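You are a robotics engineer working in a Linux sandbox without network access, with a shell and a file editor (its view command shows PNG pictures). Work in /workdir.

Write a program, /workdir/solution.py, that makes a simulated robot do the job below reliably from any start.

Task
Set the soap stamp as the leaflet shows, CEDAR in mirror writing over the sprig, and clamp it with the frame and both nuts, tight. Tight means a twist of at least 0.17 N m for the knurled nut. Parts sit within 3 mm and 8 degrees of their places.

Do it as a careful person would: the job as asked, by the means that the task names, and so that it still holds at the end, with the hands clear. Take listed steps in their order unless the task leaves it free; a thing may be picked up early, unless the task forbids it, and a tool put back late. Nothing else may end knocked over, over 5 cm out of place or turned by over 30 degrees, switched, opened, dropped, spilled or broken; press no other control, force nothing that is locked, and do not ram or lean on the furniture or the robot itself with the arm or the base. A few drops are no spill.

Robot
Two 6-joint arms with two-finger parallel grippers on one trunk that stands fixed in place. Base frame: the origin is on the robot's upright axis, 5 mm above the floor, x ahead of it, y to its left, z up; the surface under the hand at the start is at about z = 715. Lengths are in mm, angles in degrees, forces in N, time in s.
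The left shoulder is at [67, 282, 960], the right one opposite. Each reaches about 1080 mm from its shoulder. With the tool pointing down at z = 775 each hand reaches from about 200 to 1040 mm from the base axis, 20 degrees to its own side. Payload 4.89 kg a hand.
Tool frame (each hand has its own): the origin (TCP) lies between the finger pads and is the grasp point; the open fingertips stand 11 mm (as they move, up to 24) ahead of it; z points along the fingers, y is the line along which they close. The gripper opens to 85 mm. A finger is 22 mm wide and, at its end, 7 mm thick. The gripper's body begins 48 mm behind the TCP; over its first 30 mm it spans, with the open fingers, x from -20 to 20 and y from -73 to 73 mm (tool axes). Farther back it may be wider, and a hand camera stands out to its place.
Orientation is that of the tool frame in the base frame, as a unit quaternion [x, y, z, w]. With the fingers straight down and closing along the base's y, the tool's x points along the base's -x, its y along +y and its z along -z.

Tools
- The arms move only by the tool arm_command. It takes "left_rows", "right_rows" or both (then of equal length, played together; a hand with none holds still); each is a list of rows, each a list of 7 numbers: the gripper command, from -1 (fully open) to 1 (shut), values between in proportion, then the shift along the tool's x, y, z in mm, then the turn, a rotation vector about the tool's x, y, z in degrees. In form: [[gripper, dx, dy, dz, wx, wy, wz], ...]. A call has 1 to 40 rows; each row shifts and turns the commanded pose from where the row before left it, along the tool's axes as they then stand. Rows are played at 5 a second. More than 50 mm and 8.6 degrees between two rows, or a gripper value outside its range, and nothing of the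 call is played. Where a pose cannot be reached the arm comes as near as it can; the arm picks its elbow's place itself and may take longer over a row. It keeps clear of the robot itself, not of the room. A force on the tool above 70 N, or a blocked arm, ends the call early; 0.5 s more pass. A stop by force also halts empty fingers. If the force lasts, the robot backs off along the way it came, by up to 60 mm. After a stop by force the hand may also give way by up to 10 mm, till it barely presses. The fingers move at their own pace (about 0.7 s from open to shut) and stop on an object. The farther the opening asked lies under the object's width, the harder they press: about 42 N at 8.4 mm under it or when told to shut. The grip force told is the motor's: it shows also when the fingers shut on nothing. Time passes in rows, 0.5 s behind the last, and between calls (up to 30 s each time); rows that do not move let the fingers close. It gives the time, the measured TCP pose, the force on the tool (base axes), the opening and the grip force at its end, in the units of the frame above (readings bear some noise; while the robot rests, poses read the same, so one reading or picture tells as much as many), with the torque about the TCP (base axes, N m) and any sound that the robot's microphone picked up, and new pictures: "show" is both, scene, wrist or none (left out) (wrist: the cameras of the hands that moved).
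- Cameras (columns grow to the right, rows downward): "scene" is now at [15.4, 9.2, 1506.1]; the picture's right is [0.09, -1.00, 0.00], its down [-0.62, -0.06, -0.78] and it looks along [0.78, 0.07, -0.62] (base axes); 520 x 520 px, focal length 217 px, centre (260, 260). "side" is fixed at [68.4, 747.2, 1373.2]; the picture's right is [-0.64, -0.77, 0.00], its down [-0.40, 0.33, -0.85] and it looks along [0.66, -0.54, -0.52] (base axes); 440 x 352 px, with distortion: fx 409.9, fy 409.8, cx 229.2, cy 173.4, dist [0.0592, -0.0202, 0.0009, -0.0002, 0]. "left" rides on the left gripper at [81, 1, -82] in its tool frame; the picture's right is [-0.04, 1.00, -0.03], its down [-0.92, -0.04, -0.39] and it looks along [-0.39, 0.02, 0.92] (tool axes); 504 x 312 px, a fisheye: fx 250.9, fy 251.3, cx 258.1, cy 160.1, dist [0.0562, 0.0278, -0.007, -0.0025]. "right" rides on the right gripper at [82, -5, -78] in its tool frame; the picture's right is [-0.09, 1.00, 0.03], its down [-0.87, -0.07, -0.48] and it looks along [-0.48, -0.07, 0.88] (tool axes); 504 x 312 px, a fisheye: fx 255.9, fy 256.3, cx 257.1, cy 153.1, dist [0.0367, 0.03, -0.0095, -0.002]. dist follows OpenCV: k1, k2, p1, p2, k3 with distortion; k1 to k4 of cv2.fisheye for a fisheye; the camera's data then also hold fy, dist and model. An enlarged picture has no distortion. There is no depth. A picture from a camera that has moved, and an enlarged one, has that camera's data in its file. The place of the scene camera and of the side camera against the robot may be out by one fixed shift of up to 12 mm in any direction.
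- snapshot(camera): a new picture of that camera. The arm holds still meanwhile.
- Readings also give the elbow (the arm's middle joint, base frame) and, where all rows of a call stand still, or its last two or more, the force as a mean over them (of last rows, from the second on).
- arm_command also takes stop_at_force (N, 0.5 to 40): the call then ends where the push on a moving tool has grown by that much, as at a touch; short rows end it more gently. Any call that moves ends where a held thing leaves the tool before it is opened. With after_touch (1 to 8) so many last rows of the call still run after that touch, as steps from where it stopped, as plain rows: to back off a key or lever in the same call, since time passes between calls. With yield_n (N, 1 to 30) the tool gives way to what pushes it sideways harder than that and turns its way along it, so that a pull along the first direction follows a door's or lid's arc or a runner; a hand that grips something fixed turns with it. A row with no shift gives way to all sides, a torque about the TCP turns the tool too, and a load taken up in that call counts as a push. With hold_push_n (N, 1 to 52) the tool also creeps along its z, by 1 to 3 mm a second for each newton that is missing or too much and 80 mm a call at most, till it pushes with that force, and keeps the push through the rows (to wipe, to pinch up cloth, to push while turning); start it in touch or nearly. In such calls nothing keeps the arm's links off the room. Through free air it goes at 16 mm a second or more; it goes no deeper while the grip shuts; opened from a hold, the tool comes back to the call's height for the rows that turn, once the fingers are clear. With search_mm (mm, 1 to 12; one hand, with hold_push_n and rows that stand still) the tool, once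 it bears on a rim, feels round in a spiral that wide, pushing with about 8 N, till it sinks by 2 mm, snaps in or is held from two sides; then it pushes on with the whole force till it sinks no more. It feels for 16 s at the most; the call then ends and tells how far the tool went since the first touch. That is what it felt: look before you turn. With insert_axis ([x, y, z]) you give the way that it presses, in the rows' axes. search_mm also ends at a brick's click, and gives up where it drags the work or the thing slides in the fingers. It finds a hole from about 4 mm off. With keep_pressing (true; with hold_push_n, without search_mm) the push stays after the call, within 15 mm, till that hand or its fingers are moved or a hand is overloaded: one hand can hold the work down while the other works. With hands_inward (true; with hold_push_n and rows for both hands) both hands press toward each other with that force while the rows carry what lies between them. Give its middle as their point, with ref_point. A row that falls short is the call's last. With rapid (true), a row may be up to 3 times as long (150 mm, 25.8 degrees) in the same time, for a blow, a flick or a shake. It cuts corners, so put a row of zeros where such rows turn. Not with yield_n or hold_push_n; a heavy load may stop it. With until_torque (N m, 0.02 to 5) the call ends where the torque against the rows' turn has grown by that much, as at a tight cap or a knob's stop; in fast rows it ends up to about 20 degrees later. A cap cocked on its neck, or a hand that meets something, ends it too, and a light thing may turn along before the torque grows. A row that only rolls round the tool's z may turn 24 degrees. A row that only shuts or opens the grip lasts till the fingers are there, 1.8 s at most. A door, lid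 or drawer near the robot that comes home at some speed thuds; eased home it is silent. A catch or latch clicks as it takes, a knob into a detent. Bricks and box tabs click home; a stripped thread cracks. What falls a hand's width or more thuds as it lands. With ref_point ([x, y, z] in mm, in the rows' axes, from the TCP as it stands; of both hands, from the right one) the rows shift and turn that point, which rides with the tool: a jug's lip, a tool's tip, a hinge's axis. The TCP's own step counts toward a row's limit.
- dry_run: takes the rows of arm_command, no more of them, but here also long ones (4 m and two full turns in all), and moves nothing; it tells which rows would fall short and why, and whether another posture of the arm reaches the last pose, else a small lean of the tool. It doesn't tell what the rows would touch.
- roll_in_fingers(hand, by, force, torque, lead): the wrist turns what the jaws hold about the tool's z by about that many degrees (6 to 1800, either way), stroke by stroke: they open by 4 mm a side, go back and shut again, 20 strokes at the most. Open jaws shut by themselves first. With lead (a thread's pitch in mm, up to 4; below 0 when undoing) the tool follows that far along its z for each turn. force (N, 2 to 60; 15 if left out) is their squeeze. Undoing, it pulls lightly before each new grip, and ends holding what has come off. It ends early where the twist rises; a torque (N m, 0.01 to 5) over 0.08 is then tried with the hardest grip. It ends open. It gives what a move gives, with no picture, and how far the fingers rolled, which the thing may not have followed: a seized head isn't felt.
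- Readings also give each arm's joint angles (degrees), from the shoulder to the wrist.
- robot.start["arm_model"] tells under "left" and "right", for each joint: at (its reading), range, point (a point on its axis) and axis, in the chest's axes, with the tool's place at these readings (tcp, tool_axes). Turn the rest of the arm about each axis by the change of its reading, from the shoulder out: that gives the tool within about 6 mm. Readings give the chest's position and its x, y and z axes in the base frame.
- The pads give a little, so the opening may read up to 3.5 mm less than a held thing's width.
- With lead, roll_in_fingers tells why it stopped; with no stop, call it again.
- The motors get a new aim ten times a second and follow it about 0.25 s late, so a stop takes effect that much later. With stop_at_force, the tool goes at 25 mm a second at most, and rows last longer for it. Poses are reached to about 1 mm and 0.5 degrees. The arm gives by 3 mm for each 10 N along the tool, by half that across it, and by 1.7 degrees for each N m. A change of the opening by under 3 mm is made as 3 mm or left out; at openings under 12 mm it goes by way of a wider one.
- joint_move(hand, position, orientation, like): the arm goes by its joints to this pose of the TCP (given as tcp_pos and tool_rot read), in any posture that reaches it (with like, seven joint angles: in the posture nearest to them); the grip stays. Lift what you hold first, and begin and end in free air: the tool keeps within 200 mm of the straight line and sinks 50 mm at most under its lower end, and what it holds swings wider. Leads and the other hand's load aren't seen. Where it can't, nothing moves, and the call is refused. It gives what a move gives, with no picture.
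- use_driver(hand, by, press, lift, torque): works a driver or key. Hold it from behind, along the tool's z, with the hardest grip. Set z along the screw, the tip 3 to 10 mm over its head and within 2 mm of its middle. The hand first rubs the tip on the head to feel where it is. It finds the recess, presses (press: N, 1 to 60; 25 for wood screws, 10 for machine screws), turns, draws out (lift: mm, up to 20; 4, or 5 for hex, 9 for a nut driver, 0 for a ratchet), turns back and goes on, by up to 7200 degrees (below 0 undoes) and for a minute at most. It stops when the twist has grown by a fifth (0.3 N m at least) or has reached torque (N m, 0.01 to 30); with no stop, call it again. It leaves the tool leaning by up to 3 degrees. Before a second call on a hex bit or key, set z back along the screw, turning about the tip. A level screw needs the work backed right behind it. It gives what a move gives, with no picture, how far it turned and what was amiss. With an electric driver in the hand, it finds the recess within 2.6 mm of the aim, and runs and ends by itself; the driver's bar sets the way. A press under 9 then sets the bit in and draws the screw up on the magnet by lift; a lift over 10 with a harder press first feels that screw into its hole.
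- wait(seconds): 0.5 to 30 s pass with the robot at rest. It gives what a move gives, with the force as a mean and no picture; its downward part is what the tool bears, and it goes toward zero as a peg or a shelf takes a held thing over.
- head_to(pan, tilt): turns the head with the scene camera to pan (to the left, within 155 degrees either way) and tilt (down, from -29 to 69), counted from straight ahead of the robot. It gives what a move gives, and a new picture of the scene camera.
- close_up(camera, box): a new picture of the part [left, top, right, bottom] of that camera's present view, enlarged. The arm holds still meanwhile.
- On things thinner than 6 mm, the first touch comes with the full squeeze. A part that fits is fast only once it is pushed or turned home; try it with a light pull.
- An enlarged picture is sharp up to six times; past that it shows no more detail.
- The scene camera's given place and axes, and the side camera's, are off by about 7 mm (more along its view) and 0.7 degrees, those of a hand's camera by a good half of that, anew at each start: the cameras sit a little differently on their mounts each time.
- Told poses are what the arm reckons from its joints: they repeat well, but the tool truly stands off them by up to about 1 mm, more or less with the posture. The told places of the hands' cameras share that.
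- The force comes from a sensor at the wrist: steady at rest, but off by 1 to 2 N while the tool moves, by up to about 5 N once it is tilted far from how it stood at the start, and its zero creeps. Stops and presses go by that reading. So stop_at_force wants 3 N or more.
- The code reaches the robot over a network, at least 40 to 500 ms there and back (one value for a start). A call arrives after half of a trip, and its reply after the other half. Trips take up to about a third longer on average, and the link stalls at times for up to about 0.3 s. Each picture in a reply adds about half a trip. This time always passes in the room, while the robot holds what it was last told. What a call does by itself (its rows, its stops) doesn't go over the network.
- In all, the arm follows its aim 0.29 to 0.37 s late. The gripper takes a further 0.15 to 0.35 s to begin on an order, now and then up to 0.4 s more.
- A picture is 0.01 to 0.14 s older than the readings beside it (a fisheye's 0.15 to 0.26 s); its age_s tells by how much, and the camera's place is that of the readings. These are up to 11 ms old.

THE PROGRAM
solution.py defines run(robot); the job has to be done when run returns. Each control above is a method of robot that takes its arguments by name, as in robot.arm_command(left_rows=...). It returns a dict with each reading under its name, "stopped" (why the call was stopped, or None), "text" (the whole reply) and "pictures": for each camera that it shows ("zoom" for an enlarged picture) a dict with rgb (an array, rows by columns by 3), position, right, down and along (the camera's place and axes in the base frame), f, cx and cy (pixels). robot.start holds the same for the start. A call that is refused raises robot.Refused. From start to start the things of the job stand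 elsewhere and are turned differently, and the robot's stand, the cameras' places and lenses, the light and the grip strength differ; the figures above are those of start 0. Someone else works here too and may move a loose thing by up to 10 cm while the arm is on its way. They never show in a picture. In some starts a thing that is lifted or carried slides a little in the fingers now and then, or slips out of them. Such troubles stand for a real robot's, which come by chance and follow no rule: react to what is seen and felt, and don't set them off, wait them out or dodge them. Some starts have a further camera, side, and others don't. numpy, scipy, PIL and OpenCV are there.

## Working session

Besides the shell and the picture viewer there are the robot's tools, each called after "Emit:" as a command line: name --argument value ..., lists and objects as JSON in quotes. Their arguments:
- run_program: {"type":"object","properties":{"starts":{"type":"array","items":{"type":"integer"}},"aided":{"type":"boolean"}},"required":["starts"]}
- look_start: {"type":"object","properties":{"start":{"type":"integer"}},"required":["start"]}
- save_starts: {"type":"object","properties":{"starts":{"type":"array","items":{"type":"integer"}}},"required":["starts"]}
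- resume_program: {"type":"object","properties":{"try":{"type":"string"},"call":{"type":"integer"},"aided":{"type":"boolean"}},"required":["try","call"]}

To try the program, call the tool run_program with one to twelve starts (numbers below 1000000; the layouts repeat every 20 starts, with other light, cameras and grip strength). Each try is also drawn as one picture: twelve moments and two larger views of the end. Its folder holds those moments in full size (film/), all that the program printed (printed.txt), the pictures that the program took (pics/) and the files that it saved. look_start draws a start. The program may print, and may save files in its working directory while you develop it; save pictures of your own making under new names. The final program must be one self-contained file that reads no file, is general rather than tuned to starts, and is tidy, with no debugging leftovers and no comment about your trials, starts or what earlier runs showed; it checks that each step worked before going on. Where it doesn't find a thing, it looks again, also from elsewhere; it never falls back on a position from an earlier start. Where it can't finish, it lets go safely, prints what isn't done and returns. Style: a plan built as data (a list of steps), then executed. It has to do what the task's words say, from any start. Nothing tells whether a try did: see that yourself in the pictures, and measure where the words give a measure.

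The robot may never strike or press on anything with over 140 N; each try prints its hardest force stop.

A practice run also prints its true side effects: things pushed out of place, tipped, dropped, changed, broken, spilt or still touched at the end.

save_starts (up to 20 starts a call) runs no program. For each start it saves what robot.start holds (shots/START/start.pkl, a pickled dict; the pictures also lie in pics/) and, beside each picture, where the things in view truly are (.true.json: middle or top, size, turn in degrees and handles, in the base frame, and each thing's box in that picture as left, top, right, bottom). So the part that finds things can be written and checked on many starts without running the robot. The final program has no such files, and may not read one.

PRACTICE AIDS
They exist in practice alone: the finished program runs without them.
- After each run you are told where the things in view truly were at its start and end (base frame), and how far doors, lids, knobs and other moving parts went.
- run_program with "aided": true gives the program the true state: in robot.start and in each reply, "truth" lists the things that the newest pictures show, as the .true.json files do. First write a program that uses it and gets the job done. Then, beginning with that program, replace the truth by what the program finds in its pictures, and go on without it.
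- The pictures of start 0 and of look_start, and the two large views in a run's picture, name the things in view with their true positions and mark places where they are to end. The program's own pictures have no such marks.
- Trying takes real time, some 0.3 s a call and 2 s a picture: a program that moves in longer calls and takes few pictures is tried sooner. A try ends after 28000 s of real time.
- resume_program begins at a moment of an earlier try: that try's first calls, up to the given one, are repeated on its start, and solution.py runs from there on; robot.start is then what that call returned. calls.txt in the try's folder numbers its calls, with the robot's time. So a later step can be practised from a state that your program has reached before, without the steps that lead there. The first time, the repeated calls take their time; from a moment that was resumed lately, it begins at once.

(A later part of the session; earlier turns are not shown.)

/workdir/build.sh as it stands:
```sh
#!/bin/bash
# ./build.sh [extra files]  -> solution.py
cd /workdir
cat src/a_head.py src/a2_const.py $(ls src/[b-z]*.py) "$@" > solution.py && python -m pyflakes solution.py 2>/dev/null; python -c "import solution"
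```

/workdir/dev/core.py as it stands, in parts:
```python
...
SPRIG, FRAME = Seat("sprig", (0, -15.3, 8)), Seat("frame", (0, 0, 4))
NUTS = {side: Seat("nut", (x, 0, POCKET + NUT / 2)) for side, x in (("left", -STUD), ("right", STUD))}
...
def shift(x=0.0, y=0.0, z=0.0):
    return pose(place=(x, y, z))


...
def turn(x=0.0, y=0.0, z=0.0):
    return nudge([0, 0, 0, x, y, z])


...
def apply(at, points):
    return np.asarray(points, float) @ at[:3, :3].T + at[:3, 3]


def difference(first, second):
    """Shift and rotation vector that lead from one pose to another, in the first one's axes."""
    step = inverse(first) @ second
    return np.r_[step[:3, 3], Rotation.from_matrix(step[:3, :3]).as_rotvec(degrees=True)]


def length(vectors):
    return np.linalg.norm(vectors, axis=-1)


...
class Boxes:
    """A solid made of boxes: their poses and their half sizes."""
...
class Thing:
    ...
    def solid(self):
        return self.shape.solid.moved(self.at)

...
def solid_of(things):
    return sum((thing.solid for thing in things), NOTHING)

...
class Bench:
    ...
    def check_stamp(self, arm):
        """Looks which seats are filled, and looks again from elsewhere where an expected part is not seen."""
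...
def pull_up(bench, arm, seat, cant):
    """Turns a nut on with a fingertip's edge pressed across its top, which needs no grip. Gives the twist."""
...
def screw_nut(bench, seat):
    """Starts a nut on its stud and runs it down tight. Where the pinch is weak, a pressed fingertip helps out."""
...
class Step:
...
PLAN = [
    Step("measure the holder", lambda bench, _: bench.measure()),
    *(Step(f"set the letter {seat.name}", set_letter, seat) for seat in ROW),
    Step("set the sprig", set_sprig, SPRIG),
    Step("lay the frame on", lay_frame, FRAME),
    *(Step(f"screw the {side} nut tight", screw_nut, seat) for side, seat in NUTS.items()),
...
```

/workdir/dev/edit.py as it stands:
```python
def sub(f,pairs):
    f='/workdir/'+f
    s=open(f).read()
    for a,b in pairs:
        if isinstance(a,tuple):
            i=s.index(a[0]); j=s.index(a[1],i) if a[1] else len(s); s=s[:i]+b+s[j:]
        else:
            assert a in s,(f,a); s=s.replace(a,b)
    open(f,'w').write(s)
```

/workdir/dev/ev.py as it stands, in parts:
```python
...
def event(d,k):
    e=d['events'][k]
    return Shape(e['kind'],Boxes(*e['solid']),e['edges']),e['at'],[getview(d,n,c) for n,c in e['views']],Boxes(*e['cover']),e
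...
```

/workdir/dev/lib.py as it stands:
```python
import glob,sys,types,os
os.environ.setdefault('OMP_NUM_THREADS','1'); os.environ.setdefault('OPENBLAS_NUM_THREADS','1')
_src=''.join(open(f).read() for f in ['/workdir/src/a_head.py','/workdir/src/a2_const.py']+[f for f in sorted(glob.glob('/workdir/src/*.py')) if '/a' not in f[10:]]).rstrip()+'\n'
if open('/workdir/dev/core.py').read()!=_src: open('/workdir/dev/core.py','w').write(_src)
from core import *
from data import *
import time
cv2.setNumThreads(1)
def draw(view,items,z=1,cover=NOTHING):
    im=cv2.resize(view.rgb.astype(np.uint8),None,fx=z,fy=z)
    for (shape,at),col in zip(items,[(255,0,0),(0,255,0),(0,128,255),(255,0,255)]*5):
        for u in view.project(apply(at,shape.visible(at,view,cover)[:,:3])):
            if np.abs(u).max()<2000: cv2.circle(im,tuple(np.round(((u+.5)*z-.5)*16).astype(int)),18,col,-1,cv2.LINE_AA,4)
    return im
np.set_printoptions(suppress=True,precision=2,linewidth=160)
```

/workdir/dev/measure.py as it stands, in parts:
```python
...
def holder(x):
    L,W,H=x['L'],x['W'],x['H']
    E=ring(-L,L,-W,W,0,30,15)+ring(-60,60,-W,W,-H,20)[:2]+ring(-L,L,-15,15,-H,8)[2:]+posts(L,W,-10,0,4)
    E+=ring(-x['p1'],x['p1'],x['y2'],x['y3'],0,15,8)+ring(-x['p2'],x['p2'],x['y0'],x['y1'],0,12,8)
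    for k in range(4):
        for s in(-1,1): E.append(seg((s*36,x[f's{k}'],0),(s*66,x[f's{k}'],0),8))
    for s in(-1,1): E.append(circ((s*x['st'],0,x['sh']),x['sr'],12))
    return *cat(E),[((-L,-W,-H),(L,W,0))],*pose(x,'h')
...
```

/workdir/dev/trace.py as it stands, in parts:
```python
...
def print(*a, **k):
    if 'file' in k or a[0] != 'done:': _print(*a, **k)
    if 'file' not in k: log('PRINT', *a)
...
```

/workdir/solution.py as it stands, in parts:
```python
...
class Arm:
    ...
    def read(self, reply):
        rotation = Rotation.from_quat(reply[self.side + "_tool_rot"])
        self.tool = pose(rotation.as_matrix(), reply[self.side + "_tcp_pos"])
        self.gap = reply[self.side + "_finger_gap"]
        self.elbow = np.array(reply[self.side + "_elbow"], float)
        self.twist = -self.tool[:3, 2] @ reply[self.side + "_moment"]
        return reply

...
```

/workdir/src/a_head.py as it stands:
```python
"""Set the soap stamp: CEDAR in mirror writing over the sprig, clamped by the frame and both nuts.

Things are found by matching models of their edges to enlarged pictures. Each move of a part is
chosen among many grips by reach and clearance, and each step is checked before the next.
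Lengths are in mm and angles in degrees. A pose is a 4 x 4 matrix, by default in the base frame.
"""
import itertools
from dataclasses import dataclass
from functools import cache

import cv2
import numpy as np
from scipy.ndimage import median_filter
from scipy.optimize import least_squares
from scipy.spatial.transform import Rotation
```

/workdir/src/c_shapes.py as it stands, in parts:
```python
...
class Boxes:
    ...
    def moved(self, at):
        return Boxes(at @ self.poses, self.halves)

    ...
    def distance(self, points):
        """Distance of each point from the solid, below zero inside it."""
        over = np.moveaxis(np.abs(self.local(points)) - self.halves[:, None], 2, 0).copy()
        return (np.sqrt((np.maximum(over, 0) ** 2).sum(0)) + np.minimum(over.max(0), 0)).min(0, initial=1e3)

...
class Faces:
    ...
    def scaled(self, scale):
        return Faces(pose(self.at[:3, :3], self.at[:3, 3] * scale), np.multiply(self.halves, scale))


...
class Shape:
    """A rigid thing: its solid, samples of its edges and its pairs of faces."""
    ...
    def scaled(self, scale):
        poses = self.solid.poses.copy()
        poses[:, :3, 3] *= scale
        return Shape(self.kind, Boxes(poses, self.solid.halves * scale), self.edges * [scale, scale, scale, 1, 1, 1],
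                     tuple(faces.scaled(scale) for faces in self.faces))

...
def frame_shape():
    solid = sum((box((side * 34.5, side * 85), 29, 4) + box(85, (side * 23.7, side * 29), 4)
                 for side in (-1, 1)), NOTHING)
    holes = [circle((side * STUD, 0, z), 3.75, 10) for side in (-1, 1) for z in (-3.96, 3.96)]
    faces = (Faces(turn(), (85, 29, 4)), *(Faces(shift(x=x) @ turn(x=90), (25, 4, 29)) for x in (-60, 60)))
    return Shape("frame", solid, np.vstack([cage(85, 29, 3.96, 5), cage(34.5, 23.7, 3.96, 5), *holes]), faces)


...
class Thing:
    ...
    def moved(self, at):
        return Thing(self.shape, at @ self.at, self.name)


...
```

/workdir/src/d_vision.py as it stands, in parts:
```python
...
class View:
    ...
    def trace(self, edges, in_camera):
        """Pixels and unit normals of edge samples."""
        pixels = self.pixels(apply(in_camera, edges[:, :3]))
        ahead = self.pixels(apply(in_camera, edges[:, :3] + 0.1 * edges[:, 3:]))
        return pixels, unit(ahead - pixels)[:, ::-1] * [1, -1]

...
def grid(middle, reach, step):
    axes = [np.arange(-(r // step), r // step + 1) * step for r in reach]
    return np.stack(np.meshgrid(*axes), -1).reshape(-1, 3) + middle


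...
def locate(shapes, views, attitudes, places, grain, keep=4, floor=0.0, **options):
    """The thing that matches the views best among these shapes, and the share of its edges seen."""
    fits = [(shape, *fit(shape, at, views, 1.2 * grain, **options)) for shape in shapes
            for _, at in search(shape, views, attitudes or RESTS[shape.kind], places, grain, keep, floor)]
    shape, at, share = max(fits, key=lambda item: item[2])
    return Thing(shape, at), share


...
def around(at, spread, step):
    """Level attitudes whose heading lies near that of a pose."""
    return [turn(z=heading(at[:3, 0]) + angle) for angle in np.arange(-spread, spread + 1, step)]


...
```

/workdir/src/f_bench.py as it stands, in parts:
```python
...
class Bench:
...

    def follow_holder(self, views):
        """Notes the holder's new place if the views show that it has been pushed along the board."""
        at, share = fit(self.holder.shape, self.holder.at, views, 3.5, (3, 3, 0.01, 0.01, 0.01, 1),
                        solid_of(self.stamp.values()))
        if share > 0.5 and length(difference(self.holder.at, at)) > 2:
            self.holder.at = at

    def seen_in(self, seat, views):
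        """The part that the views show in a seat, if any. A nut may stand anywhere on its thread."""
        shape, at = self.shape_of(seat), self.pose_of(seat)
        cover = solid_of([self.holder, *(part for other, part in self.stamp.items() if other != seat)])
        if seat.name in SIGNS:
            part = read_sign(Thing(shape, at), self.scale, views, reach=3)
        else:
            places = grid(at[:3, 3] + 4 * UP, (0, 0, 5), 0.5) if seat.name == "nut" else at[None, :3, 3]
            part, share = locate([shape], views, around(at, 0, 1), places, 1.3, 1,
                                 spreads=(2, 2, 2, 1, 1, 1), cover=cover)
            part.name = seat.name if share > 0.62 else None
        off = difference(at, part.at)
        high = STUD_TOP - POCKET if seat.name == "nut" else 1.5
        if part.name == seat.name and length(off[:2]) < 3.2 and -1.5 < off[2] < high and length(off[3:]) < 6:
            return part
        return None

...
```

```bash
cd /workdir && grep -n "class Shape" -B2 -A32 src/c_shapes.py; grep -n "def around" -A6 src/d_vision.py; cd dev && cat > t10.py <<'E'
from ev import *
rng=np.random.default_rng(0); res={0:[],3:[],5:[],8:[]}
for run in sys.argv[1:]:
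    d=trace(run); E=d['events']; sc=d['states'][-1]['scale']
    ks=[k for k in range(len(E)-2) if E[k]['who']==E[k+1]['who']=='anchor' and E[k+2]['who']=='seen_in']
    row=[]
    for k in ks:
        sh,_,v1,cover,e=event(d,k); v2=event(d,k+1)[2]; at0=e['start']
        fr=frame_shape().scaled(sc)
        if cover.distance(apply(at0,[[60*sc,0,4*sc]]))[0]<0:
            sh=Shape('holder',sh.solid,np.vstack([sh.edges,fr.edges+[0,0,4*sc+0.4,0,0,0]]))
        def f(at,cover):
            t,s=locate([sh],v1+v2,around(at,3,1),grid(at[:3,3],(10,10,0),1),1.5,3,spreads=(3,3,.01,.01,.01,1),cover=cover); return t.at,s
        ref,s=f(at0,cover); res[0].append((length(difference(at0,ref)),s)); row.append('%.1f'%res[0][-1][0])
        if k in ks[-3:] or k==ks[2]:
          for o in (3,5,8):
            m=shift(*at0[:3,3])@shift(*turn(z=rng.uniform(0,360))[:3,0]*o)@turn(z=rng.normal()*o/4)@shift(*-at0[:3,3])
            a,s=f(m@at0,cover.moved(m)); res[o].append((length(difference(ref,a)),s))
    print(run,' '.join(row[:16]))
for o,r in res.items():
    r=np.array(r); print(o,len(r),'err pct',np.percentile(r[:,0],[50,90,100]).round(1),'share',np.percentile(r[:,1],[0,50]).round(2),'bad',r[r[:,0]>1.5].round(2).tolist()[:8] if o else '')
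E
timeout 560 python t10.py 028_start126 028_start213 028_start201 028_start210 028_start205 014_start119 014_start112 014_start116
```

```text
82-
83-@dataclass(eq=False)
84:class Shape:
85-    """A rigid thing: its solid, samples of its edges and its pairs of faces."""
86-    kind: str
87-    solid: Boxes
88-    edges: np.ndarray
89-    faces: tuple = ()
90-
91-    @property
92-    def points(self):
93-        return self.edges[:, :3]
94-
95-    def scaled(self, scale):
96-        poses = self.solid.poses.copy()
97-        poses[:, :3, 3] *= scale
98-        return Shape(self.kind, Boxes(poses, self.solid.halves * scale), self.edges * [scale, scale, scale, 1, 1, 1],
99-                     tuple(faces.scaled(scale) for faces in self.faces))
100-
101-    def visible(self, at, view, cover=NOTHING):
102-        blockers = self.solid + cover.moved(inverse(at))
103-        return self.edges[~blockers.hides(self.points, apply(inverse(at), view.eye))]
104-
105-
106-def block_shape(kind, foot, body):
107-    relief = box(body[0] - 2, body[1] - 2, (FACE, RELIEF))
108-    shank = cage(*body, (-8, FACE), 2)
109-    sole = cage(*foot, (-16, -8), 2)
110-    flush = (np.abs(sole[:, :2]) <= body).all(1) & (sole[:, 2] == -8)
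111-    middle, half = shift(z=(FACE - 8) / 2), (FACE + 8) / 2
112-    faces = (Faces(middle, (*body, half)), Faces(middle @ turn(z=90), (*body[::-1], half)),
113-             Faces(turn(x=90), (body[0] - 2.5, RELIEF, body[1] - 2.5)))
114-    return Shape(kind, box(*body, (-9, FACE)) + box(*foot, (-16, -8)) + relief,
115-                 np.vstack([shank[shank[:, 2] > -8], sole[~flush]]), faces)
116-
273:def around(at, spread, step):
274-    """Level attitudes whose heading lies near that of a pose."""
275-    return [turn(z=heading(at[:3, 0]) + angle) for angle in np.arange(-spread, spread + 1, step)]
276-
277-
278-def settled(thing):
279-    """The thing's pose with the noise taken out where it lies flat; a nut's y is made level."""
028_start126 0.2 0.2 0.3 0.6 0.3 0.4 0.3 0.9 1.6 1.7 2.1 2.2 2.7 2.5 2.5 2.9
028_start213 1.2 1.1 1.1 1.0 1.3 1.1 1.4 1.6 1.4
028_start201 0.7 0.6 0.7 0.4 0.5 0.7 0.9 0.3 1.1
028_start210 0.3 0.4 0.5 0.5 0.5 0.4 0.4 0.4 0.5 0.9 0.9 0.8 1.5
028_start205 0.3 0.2 0.2 0.3 0.3 0.3 0.2 0.7 1.3 1.3
014_start119 0.6 0.5 0.4 0.6 0.4 0.5 0.3 0.8 0.4 0.7
014_start112 0.3 0.4 0.3 0.5 0.2 0.5 0.2 0.2 0.1 0.3 0.3 0.6
014_start116 0.3 0.2 0.4 0.3 0.4 0.3 0.2 0.4 0.6
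0 96 err pct [0.5 2.6 3.7] share [0.68 0.81] bad 
3 32 err pct [0.1 0.2 0.5] share [0.62 0.77] bad []
5 32 err pct [0.1 0.3 1.4] share [0.62 0.73] bad []
8 32 err pct [0.1 0.3 0.6] share [0.57 0.7 ] bad []
```

```bash
cd /workdir && python - <<'E'
import sys; sys.path.insert(0,'dev')
from edit import sub
sub('src/f_bench.py',[(('    def follow_holder(self, views):','    def seen_in'),'''    def follow_holder(self, views):
        """Notes the holder's new place if the views show that it has been pushed along the board."""
        shape, at = self.holder.shape, self.holder.at
        if FRAME in self.stamp:
            frame = self.shapes["frame"].edges + np.r_[FRAME.place, 0, 0, 0] * self.scale
            shape = Shape(shape.kind, shape.solid, np.vstack([shape.edges, frame]))
        seen, share = locate([shape], views, around(at, 3, 1), grid(at[:3, 3], (10, 10, 0), 1), 1.5, 3,
                             spreads=(3, 3, 0.01, 0.01, 0.01, 1), cover=solid_of(self.stamp.values()))
        if share > 0.6 and length(difference(at, seen.at)) > 2:
            self.holder.at = seen.at

''')])
E
./build.sh; cd dev; cat > t11.py <<'E'
from ev import *
res={True:[],False:[]}
for run in sys.argv[1:]:
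    d=trace(run); E=d['events']; sc=d['states'][-1]['scale']
    ks=[k for k in range(len(E)-2) if E[k]['who']==E[k+1]['who']=='anchor' and E[k+2]['who']=='seen_in']
    for k in ks[-5:]:
        sh,_,v1,cover,e=event(d,k); v2=event(d,k+1)[2]; at=e['start']; fr=frame_shape().scaled(sc)
        on=bool(cover.distance(apply(at,[[60*sc,0,4*sc]]))[0]<0)
        if on:
            keep=np.array([not any(np.allclose(h,g) for g in fr.solid.halves) for h in cover.halves]); cover=Boxes(cover.poses[keep],cover.halves[keep])
        else:
            sh=Shape('holder',sh.solid,np.vstack([sh.edges,fr.edges+[0,0,4*sc,0,0,0]])); cover=cover+fr.solid.moved(at@shift(z=4*sc))
        t,s=locate([sh],v1+v2,around(at,3,1),grid(at[:3,3],(10,10,0),1),1.5,3,spreads=(3,3,.01,.01,.01,1),cover=cover)
        res[on].append((round(length(difference(at,t.at)),1),round(s,2)))
for o,r in res.items(): print('frame truly on' if o else 'frame truly off',len(r),[tuple(map(float,x)) for x in r if x[0]>2])
E
timeout 560 python t11.py 028_start213 028_start201 028_start210 028_start205 028_start222 028_start208 014_start119 014_start112 014_start116 014_start100 014_start103 014_start109
```

```text
frame truly on 39 []
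frame truly off 21 []
```

```bash
cd /workdir && cat > dev/x.py <<'E'

def _tq(b, _):
    seat = NUTS['left']; del b.stamp[NUTS['right']]
    screw_nut(b, seat)
    for arm in b.arms:
        for cant in (-0.7, -1.5, 0.3, -2.5, -0.7):
            pull_up(b, arm, seat, cant)
        b.check_stamp(arm); print(len(b.stamp), b.holder.place)
    screw_nut(b, seat)
PLAN[1:] = [Step('torque', _tq)]
PATIENCE = 1
E
./build.sh dev/trace.py dev/resume.py dev/x.py dev/x2.py
```

```text
(no output)
```

Emit:
resume_program --try "028_start126" --call 332

```text
start 126: the program ran to its end; ended at 1528 s after 122 calls; force stops 0; side effects: none; picture: runs/031_start126/film.png
truly, at the start (base frame, mm): letter block middle [931.0, 172.0, 745.0], turned 22.0 degrees; letter block middle [751.0, -96.0, 745.0], turned -53.0 degrees; letter block middle [939.0, 239.0, 745.0], turned -178.0 degrees; letter block middle [698.0, 236.0, 729.0], turned -87.0 degrees; letter block middle [951.0, 291.0, 745.0], turned -6.0 degrees; sprig block middle [817.0, -427.0, 740.0], turned 141.0 degrees; clamp frame middle [876.0, -263.0, 742.0], turned 157.0 degrees; knurled nut middle [889.0, -425.0, 724.0], turned -33.0 degrees; knurled nut middle [623.0, -251.0, 724.0], turned -155.0 degrees; type holder middle [849.0, -25.0, 748.0], turned -89.0 degrees; type board middle [849.0, -25.0, 730.0], turned -89.0 degrees
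truly, at the end (base frame, mm): letter block middle [865.0, -48.0, 756.0], turned -89.0 degrees; letter block middle [865.0, -36.0, 756.0], turned -89.0 degrees; letter block middle [865.0, -24.0, 756.0], turned -89.0 degrees; letter block middle [865.0, -11.0, 756.0], turned -89.0 degrees; letter block middle [864.0, 1.0, 756.0], turned -89.0 degrees; sprig block middle [838.0, -25.0, 756.0], turned -89.0 degrees; clamp frame middle [852.0, -25.0, 753.0], turned -89.0 degrees; knurled nut middle [889.0, -425.0, 724.0], turned -33.0 degrees; knurled nut middle [851.0, 43.0, 762.0], turned -109.0 degrees
8 [851.05 -26.04 749.54]
8 [851.05 -26.04 749.54]
twists 0.26 p0.30 p0.28 p0.33 p0.30 p0.35 p0.27 p0.28 p0.30 p0.24 p0.29 p0.32 0.26 p0.28 calls 118 pictures 14 cpu 17
```

```bash
cd /workdir && sed -n 1,82p src/c_shapes.py; sed -n 140,200p src/c_shapes.py; sed -n 262,360p src/d_vision.py; ./build.sh; awk 'length>120' solution.py; python - <<'E'
import ast,re
s=open('/workdir/solution.py').read(); t=ast.parse(s)
names=set()
for n in ast.walk(t):
    if isinstance(n,(ast.FunctionDef,ast.ClassDef)): names.add(n.name)
for n in t.body:
    if isinstance(n,ast.Assign):
        for x in ast.walk(n):
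            if isinstance(x,ast.Name) and isinstance(x.ctx,ast.Store): names.add(x.id)
print('unused:',[n for n in names if len(re.findall(r'\b%s\b'%n,s))<2])
E
```

```text
# ---------------------------------------------------------------- shapes

@dataclass
class Boxes:
    """A solid made of boxes: their poses and their half sizes."""
    poses: np.ndarray
    halves: np.ndarray

    def __add__(self, other):
        return Boxes(np.concatenate([self.poses, other.poses]), np.vstack([self.halves, other.halves]))

    def moved(self, at):
        return Boxes(at @ self.poses, self.halves)

    def near(self, point, radius):
        close = length(np.maximum(np.abs(self.local(point[None])[:, 0]) - self.halves, 0)) < radius
        return Boxes(self.poses[close], self.halves[close])

    def local(self, points):
        return (points - self.poses[:, None, :3, 3]) @ self.poses[:, :3, :3]

    def distance(self, points):
        """Distance of each point from the solid, below zero inside it."""
        over = np.moveaxis(np.abs(self.local(points)) - self.halves[:, None], 2, 0).copy()
        return (np.sqrt((np.maximum(over, 0) ** 2).sum(0)) + np.minimum(over.max(0), 0)).min(0, initial=1e3)

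    def clearance(self, spheres):
        return (self.distance(spheres[:, :3]) - spheres[:, 3]).min()

    def hides(self, points, eye):
        start, half = self.local(points), self.halves[:, None] - 0.05
        ray = self.local(eye[None]) - start + 1e-9
        one, other = (-half - start) / ray, (half - start) / ray
        enter, leave = np.minimum(one, other).max(2), np.maximum(one, other).min(2)
        return ((leave > np.maximum(enter, 0)) & (enter < 1)).any(0)


NOTHING = Boxes(np.zeros((0, 4, 4)), np.zeros((0, 3)))


def limits(*extents):
    """Low and high corner from extents, each a half size or a (from, to) pair."""
    return np.array([(-e, e) if np.isscalar(e) else sorted(e) for e in extents], float).T


def box(x, y, z):
    low, high = limits(x, y, z)
    return Boxes(shift(*(low + high) / 2)[None], (high - low)[None] / 2)


def line(start, end, spacing):
    """Edge samples (place, direction) along a straight line."""
    start, end = np.array(start, float), np.array(end, float)
    count = max(int(length(end - start) / spacing), 1)
    places = start + np.outer((np.arange(count) + 0.5) / count, end - start)
    return np.c_[places, np.tile(unit(end - start), (count, 1))]


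def circle(centre, radius, count):
    angle = np.linspace(0, 2 * np.pi, count, endpoint=False)
    cos, sin, zero = np.cos(angle), np.sin(angle), np.zeros(count)
    return np.c_[centre + radius * np.c_[cos, sin, zero], -sin, cos, zero]


def cage(x, y, z, spacing):
    """Edge samples of a box, or of a rectangle where one extent is nil."""
    corners = sorted(set(itertools.product(*limits(x, y, z).T)))
    return np.vstack([line(a, b, spacing) for a, b in itertools.combinations(corners, 2)
                      if np.count_nonzero(np.subtract(a, b)) == 1])


@dataclass(eq=False)
class Faces:
    """Two opposite faces that fingers may hold: the y sides of a box with this pose and these half sizes."""
    at: np.ndarray
    halves: np.ndarray

    def scaled(self, scale):
        return Faces(pose(self.at[:3, :3], self.at[:3, 3] * scale), np.multiply(self.halves, scale))


        edges += [line((side * 90, y, 0), (side * 90, y, -10), 4) for y in (-37.8, 37.8)]
        edges += [line((-65, side * 37.8, BOARD), (65, side * 37.8, BOARD), 8),
                  line((side * 90, -18, BOARD), (side * 90, 18, BOARD), 8),
                  circle((side * STUD, 0, STUD_TOP), 2, 6)]
        solid += (box(90, (side * 26, side * 37.8), wall) + box((side * 33.7, side * 90), (0, 27), wall)
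                  + box((side * 25.7, side * 90), (-27, 0), wall)
                  + box(2.5, 2.5, (0, STUD_TOP)).moved(shift(x=side * STUD)))
    return Shape("holder", solid, np.vstack(edges))


def board_shape():
    """The board with its nests, rails and corner blocks, from the holder's origin."""
    nests = [(x, y, 14, 19.5) for x, y in ((-310, 45), (-245, 45), (-180, 45), (-280, -40), (-210, -40))]
    parts = [(410, 120, (TABLE, BOARD))]
    parts += [((x - w, x + w), (y - d, y + d), (BOARD, BOARD + 5))
              for x, y, w, d in nests + [(210, -55, 32.5, 17.5)]]
    parts += [((x - 4.5, x + 4.5), (10, 80), (BOARD, BOARD + 12)) for x in (195, 295)]
    corners = [((x * 66, x * 98), (y * 20, y * 46), (BOARD, BOARD + 8)) for x in (-1, 1) for y in (-1, 1)]
    return Shape("board", sum((box(*part) for part in parts + corners), NOTHING),
                 np.vstack([cage(x, y, (z[1], z[1]), 8) for x, y, z in parts]))


def leaflet_shape():
    """The leaflet, which leans back; its origin is on the table, at the middle of its lower edge."""
    lean = turn(x=61)
    edges = cage(211, (2, 303), (0, 0), 8)
    return Shape("leaflet", box(211, (0, 303), (-10, 0)).moved(lean) + box(210, (1, 190), (0, 3)),
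                 np.c_[apply(lean, edges[:, :3]), apply(lean, edges[:, 3:])])


HOLDER, LEAFLET = holder_shape(), leaflet_shape()
KIT = ((block_shape("letter", (6.5, 12), (6.5, 9)), 5), (block_shape("sprig", (25, 10), (23, 7)), 1),
       (nut_shape(), 2), (frame_shape(), 1))


@dataclass(eq=False)
class Thing:
    """A shape at a pose. A block has no name until its sign is read."""
    shape: Shape
    at: np.ndarray
    name: str = None

    @property
    def place(self):
        return self.at[:3, 3]

    @property
    def points(self):
        return apply(self.at, self.shape.points)

    @property
    def solid(self):
        return self.shape.solid.moved(self.at)

    def moved(self, at):
        return Thing(self.shape, at @ self.at, self.name)


def solid_of(things):
    return sum((thing.solid for thing in things), NOTHING)


BLOCK_RESTS = turns([(turn(), 180), (turn(x=180), 180), (turn(y=90), 360), (turn(x=98), 360),
                     (turn(y=18), 360), (turn(x=18), 360), (turn(x=78), 360), (turn(y=72), 360),
                     (turn(y=108), 360)], 6)
RESTS = {"letter": BLOCK_RESTS, "sprig": BLOCK_RESTS,
         "nut": turns([(turn(), 1), (turn(x=90), 180), (turn(x=18), 360), (turn(x=40), 360)], 10),
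         "frame": turns([(turn(), 180), (turn(y=5), 360), (turn(x=12), 360)], 2)}
ANY_WAY = [pose(axes) for axes in Rotation.random(5000, random_state=0).as_matrix()]


def around(at, spread, step):
    """Level attitudes whose heading lies near that of a pose."""
    return [turn(z=heading(at[:3, 0]) + angle) for angle in np.arange(-spread, spread + 1, step)]


def settled(thing):
    """The thing's pose with the noise taken out where it lies flat; a nut's y is made level."""
    at = thing.at.copy()
    upright = np.abs(at[2, :3]).argmax()
    axis = at[:3, upright] * np.sign(at[2, upright])
    if axis[2] > np.cos(np.radians(1 if thing.shape.kind == "frame" else 3)):
        at[:3, :3] = turn(*np.degrees(np.cross(axis, UP)))[:3, :3] @ at[:3, :3]
    if thing.shape.kind in ("nut", "frame") and at[2, 2] < 0:
        at = at @ turn(x=180)
    return at @ turn(z=heading(at[2])) if thing.shape.kind == "nut" else at


def sign_match(name, at, scale, views, reach):
    """How well the marks on a block's face agree with a sign, from -1 to 1, and at which pose near this one."""
    cell, border = 0.2, round(reach / 0.2)
    half = np.array([112, 32] if name == "sprig" else [29, 42])
    face = grid([0, 0, FACE / cell], (*half + border, 0), 1).reshape(*2 * (half[::-1] + border) + 1, 3) * cell
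    matches = []
    for view in views:
        eye = unit(apply(inverse(at), view.eye))
        drawn = np.zeros(2 * half[::-1] + 1, np.float32)
        for rise in np.linspace(0, RELIEF - FACE, 4):
            strokes = [(stroke - rise * eye[:2] / max(eye[2], 0.3)) / cell + half for stroke in SIGNS[name]]
            cv2.polylines(drawn, [stroke.round().astype(np.int32) for stroke in strokes], False, 1,
                          6 if name == "sprig" else 10)
        seen = sample(view.rgb, view.project(apply(at, face * scale)))
        yellow = seen[..., :2].mean(2) - 0.8 * seen[..., 2]
        matches.append(-cv2.matchTemplate(yellow, blur(drawn, 1.5), cv2.TM_CCOEFF_NORMED))
    _, match, _, corner = cv2.minMaxLoc(np.mean(matches, 0))
    return match, at @ shift(*np.subtract(corner, border) * cell * scale)


def read_sign(block, scale, views, reach=0.2):
    """The block with its name and turned the right way round, where its sign is clear; else as it is."""
    names = ["sprig"] if block.shape.kind == "sprig" else [seat.name for seat in ROW]
    readings = sorted(((*sign_match(name, block.at @ turn(z=angle), scale, views, reach), name)
                       for name in names for angle in (0, 180)), key=lambda reading: -reading[0])
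    match, at, name = readings[0]
    clear = tilt(at) < 45 and match > max(0.55, readings[1][0] + 0.04)
    return Thing(block.shape, at, name) if clear else block


def refit_held(part, scale, views, tool, fingers):
    """The pose of a held part, which may have slid between the pads, and the share of its edges seen."""
    def merit(result):
        marks = sign_match(part.name, result[0], scale, views[-1:], 0.6)[0] if part.name in SIGNS else 0
        return result[1] + 0.3 * marks - 0.005 * length(difference(part.at, result[0]))

    attitudes = [turn(*angle * tool[:3, 1]) @ pose(part.at[:3, :3]) for angle in range(-16, 17, 2)]
    places = apply(pose(tool[:3, :3], part.place), grid([0, 0, 2], (8, 1, 9), 0.5))
    starts = [shift(z=sag) @ part.at for sag in (0, -3, -6)]
    starts += [at for _, at in search(part.shape, views, attitudes, places, 1.2, 6, cover=fingers)]
    return max((fit(part.shape, at, views, 1.5, (2, 1, 2, 0.1, 2, 0.2), fingers, tool) for at in starts), key=merit)


def calibrate(sightings, height=None):
    """Solves a hand camera's mounting error, the holder's pose and its scale from views of the holder.

    The sighting that agrees least is left out. The height, where given, is the one felt by touch.
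    """
    guess = levelled(sightings[0][1].at)
    lift, firmness = (0, 0.01) if height is None else (height - guess[2, 3], 100)

    def unpack(values):
        return nudge(values[:6]), guess @ nudge([*values[6:9], 0, 0, values[9]]), 1 + values[10]

    def misfit(values, chosen):
        error, holder, scale = unpack(values)
        seen = [view.pixels(apply(inverse(view.told @ error) @ holder, HOLDER.points * scale))
                - view.project(thing.points) for view, thing in chosen]
        return np.r_[np.ravel(seen) / 6, values[:3] / 3, values[3:6] / 0.4, (values[8] - lift) * firmness]

    solutions = [least_squares(misfit, np.zeros(11), args=(chosen,))
                 for chosen in itertools.combinations(sightings, len(sightings) - 1)]
    best = min(solutions, key=lambda solution: solution.cost)
    if best.cost > 60:
        raise Mishap("the views of the holder disagree")
    return unpack(best.x)
unused: ['run', '__add__']
```

```bash
cd /workdir && ./build.sh dev/trace.py
```

```text
(no output)
```

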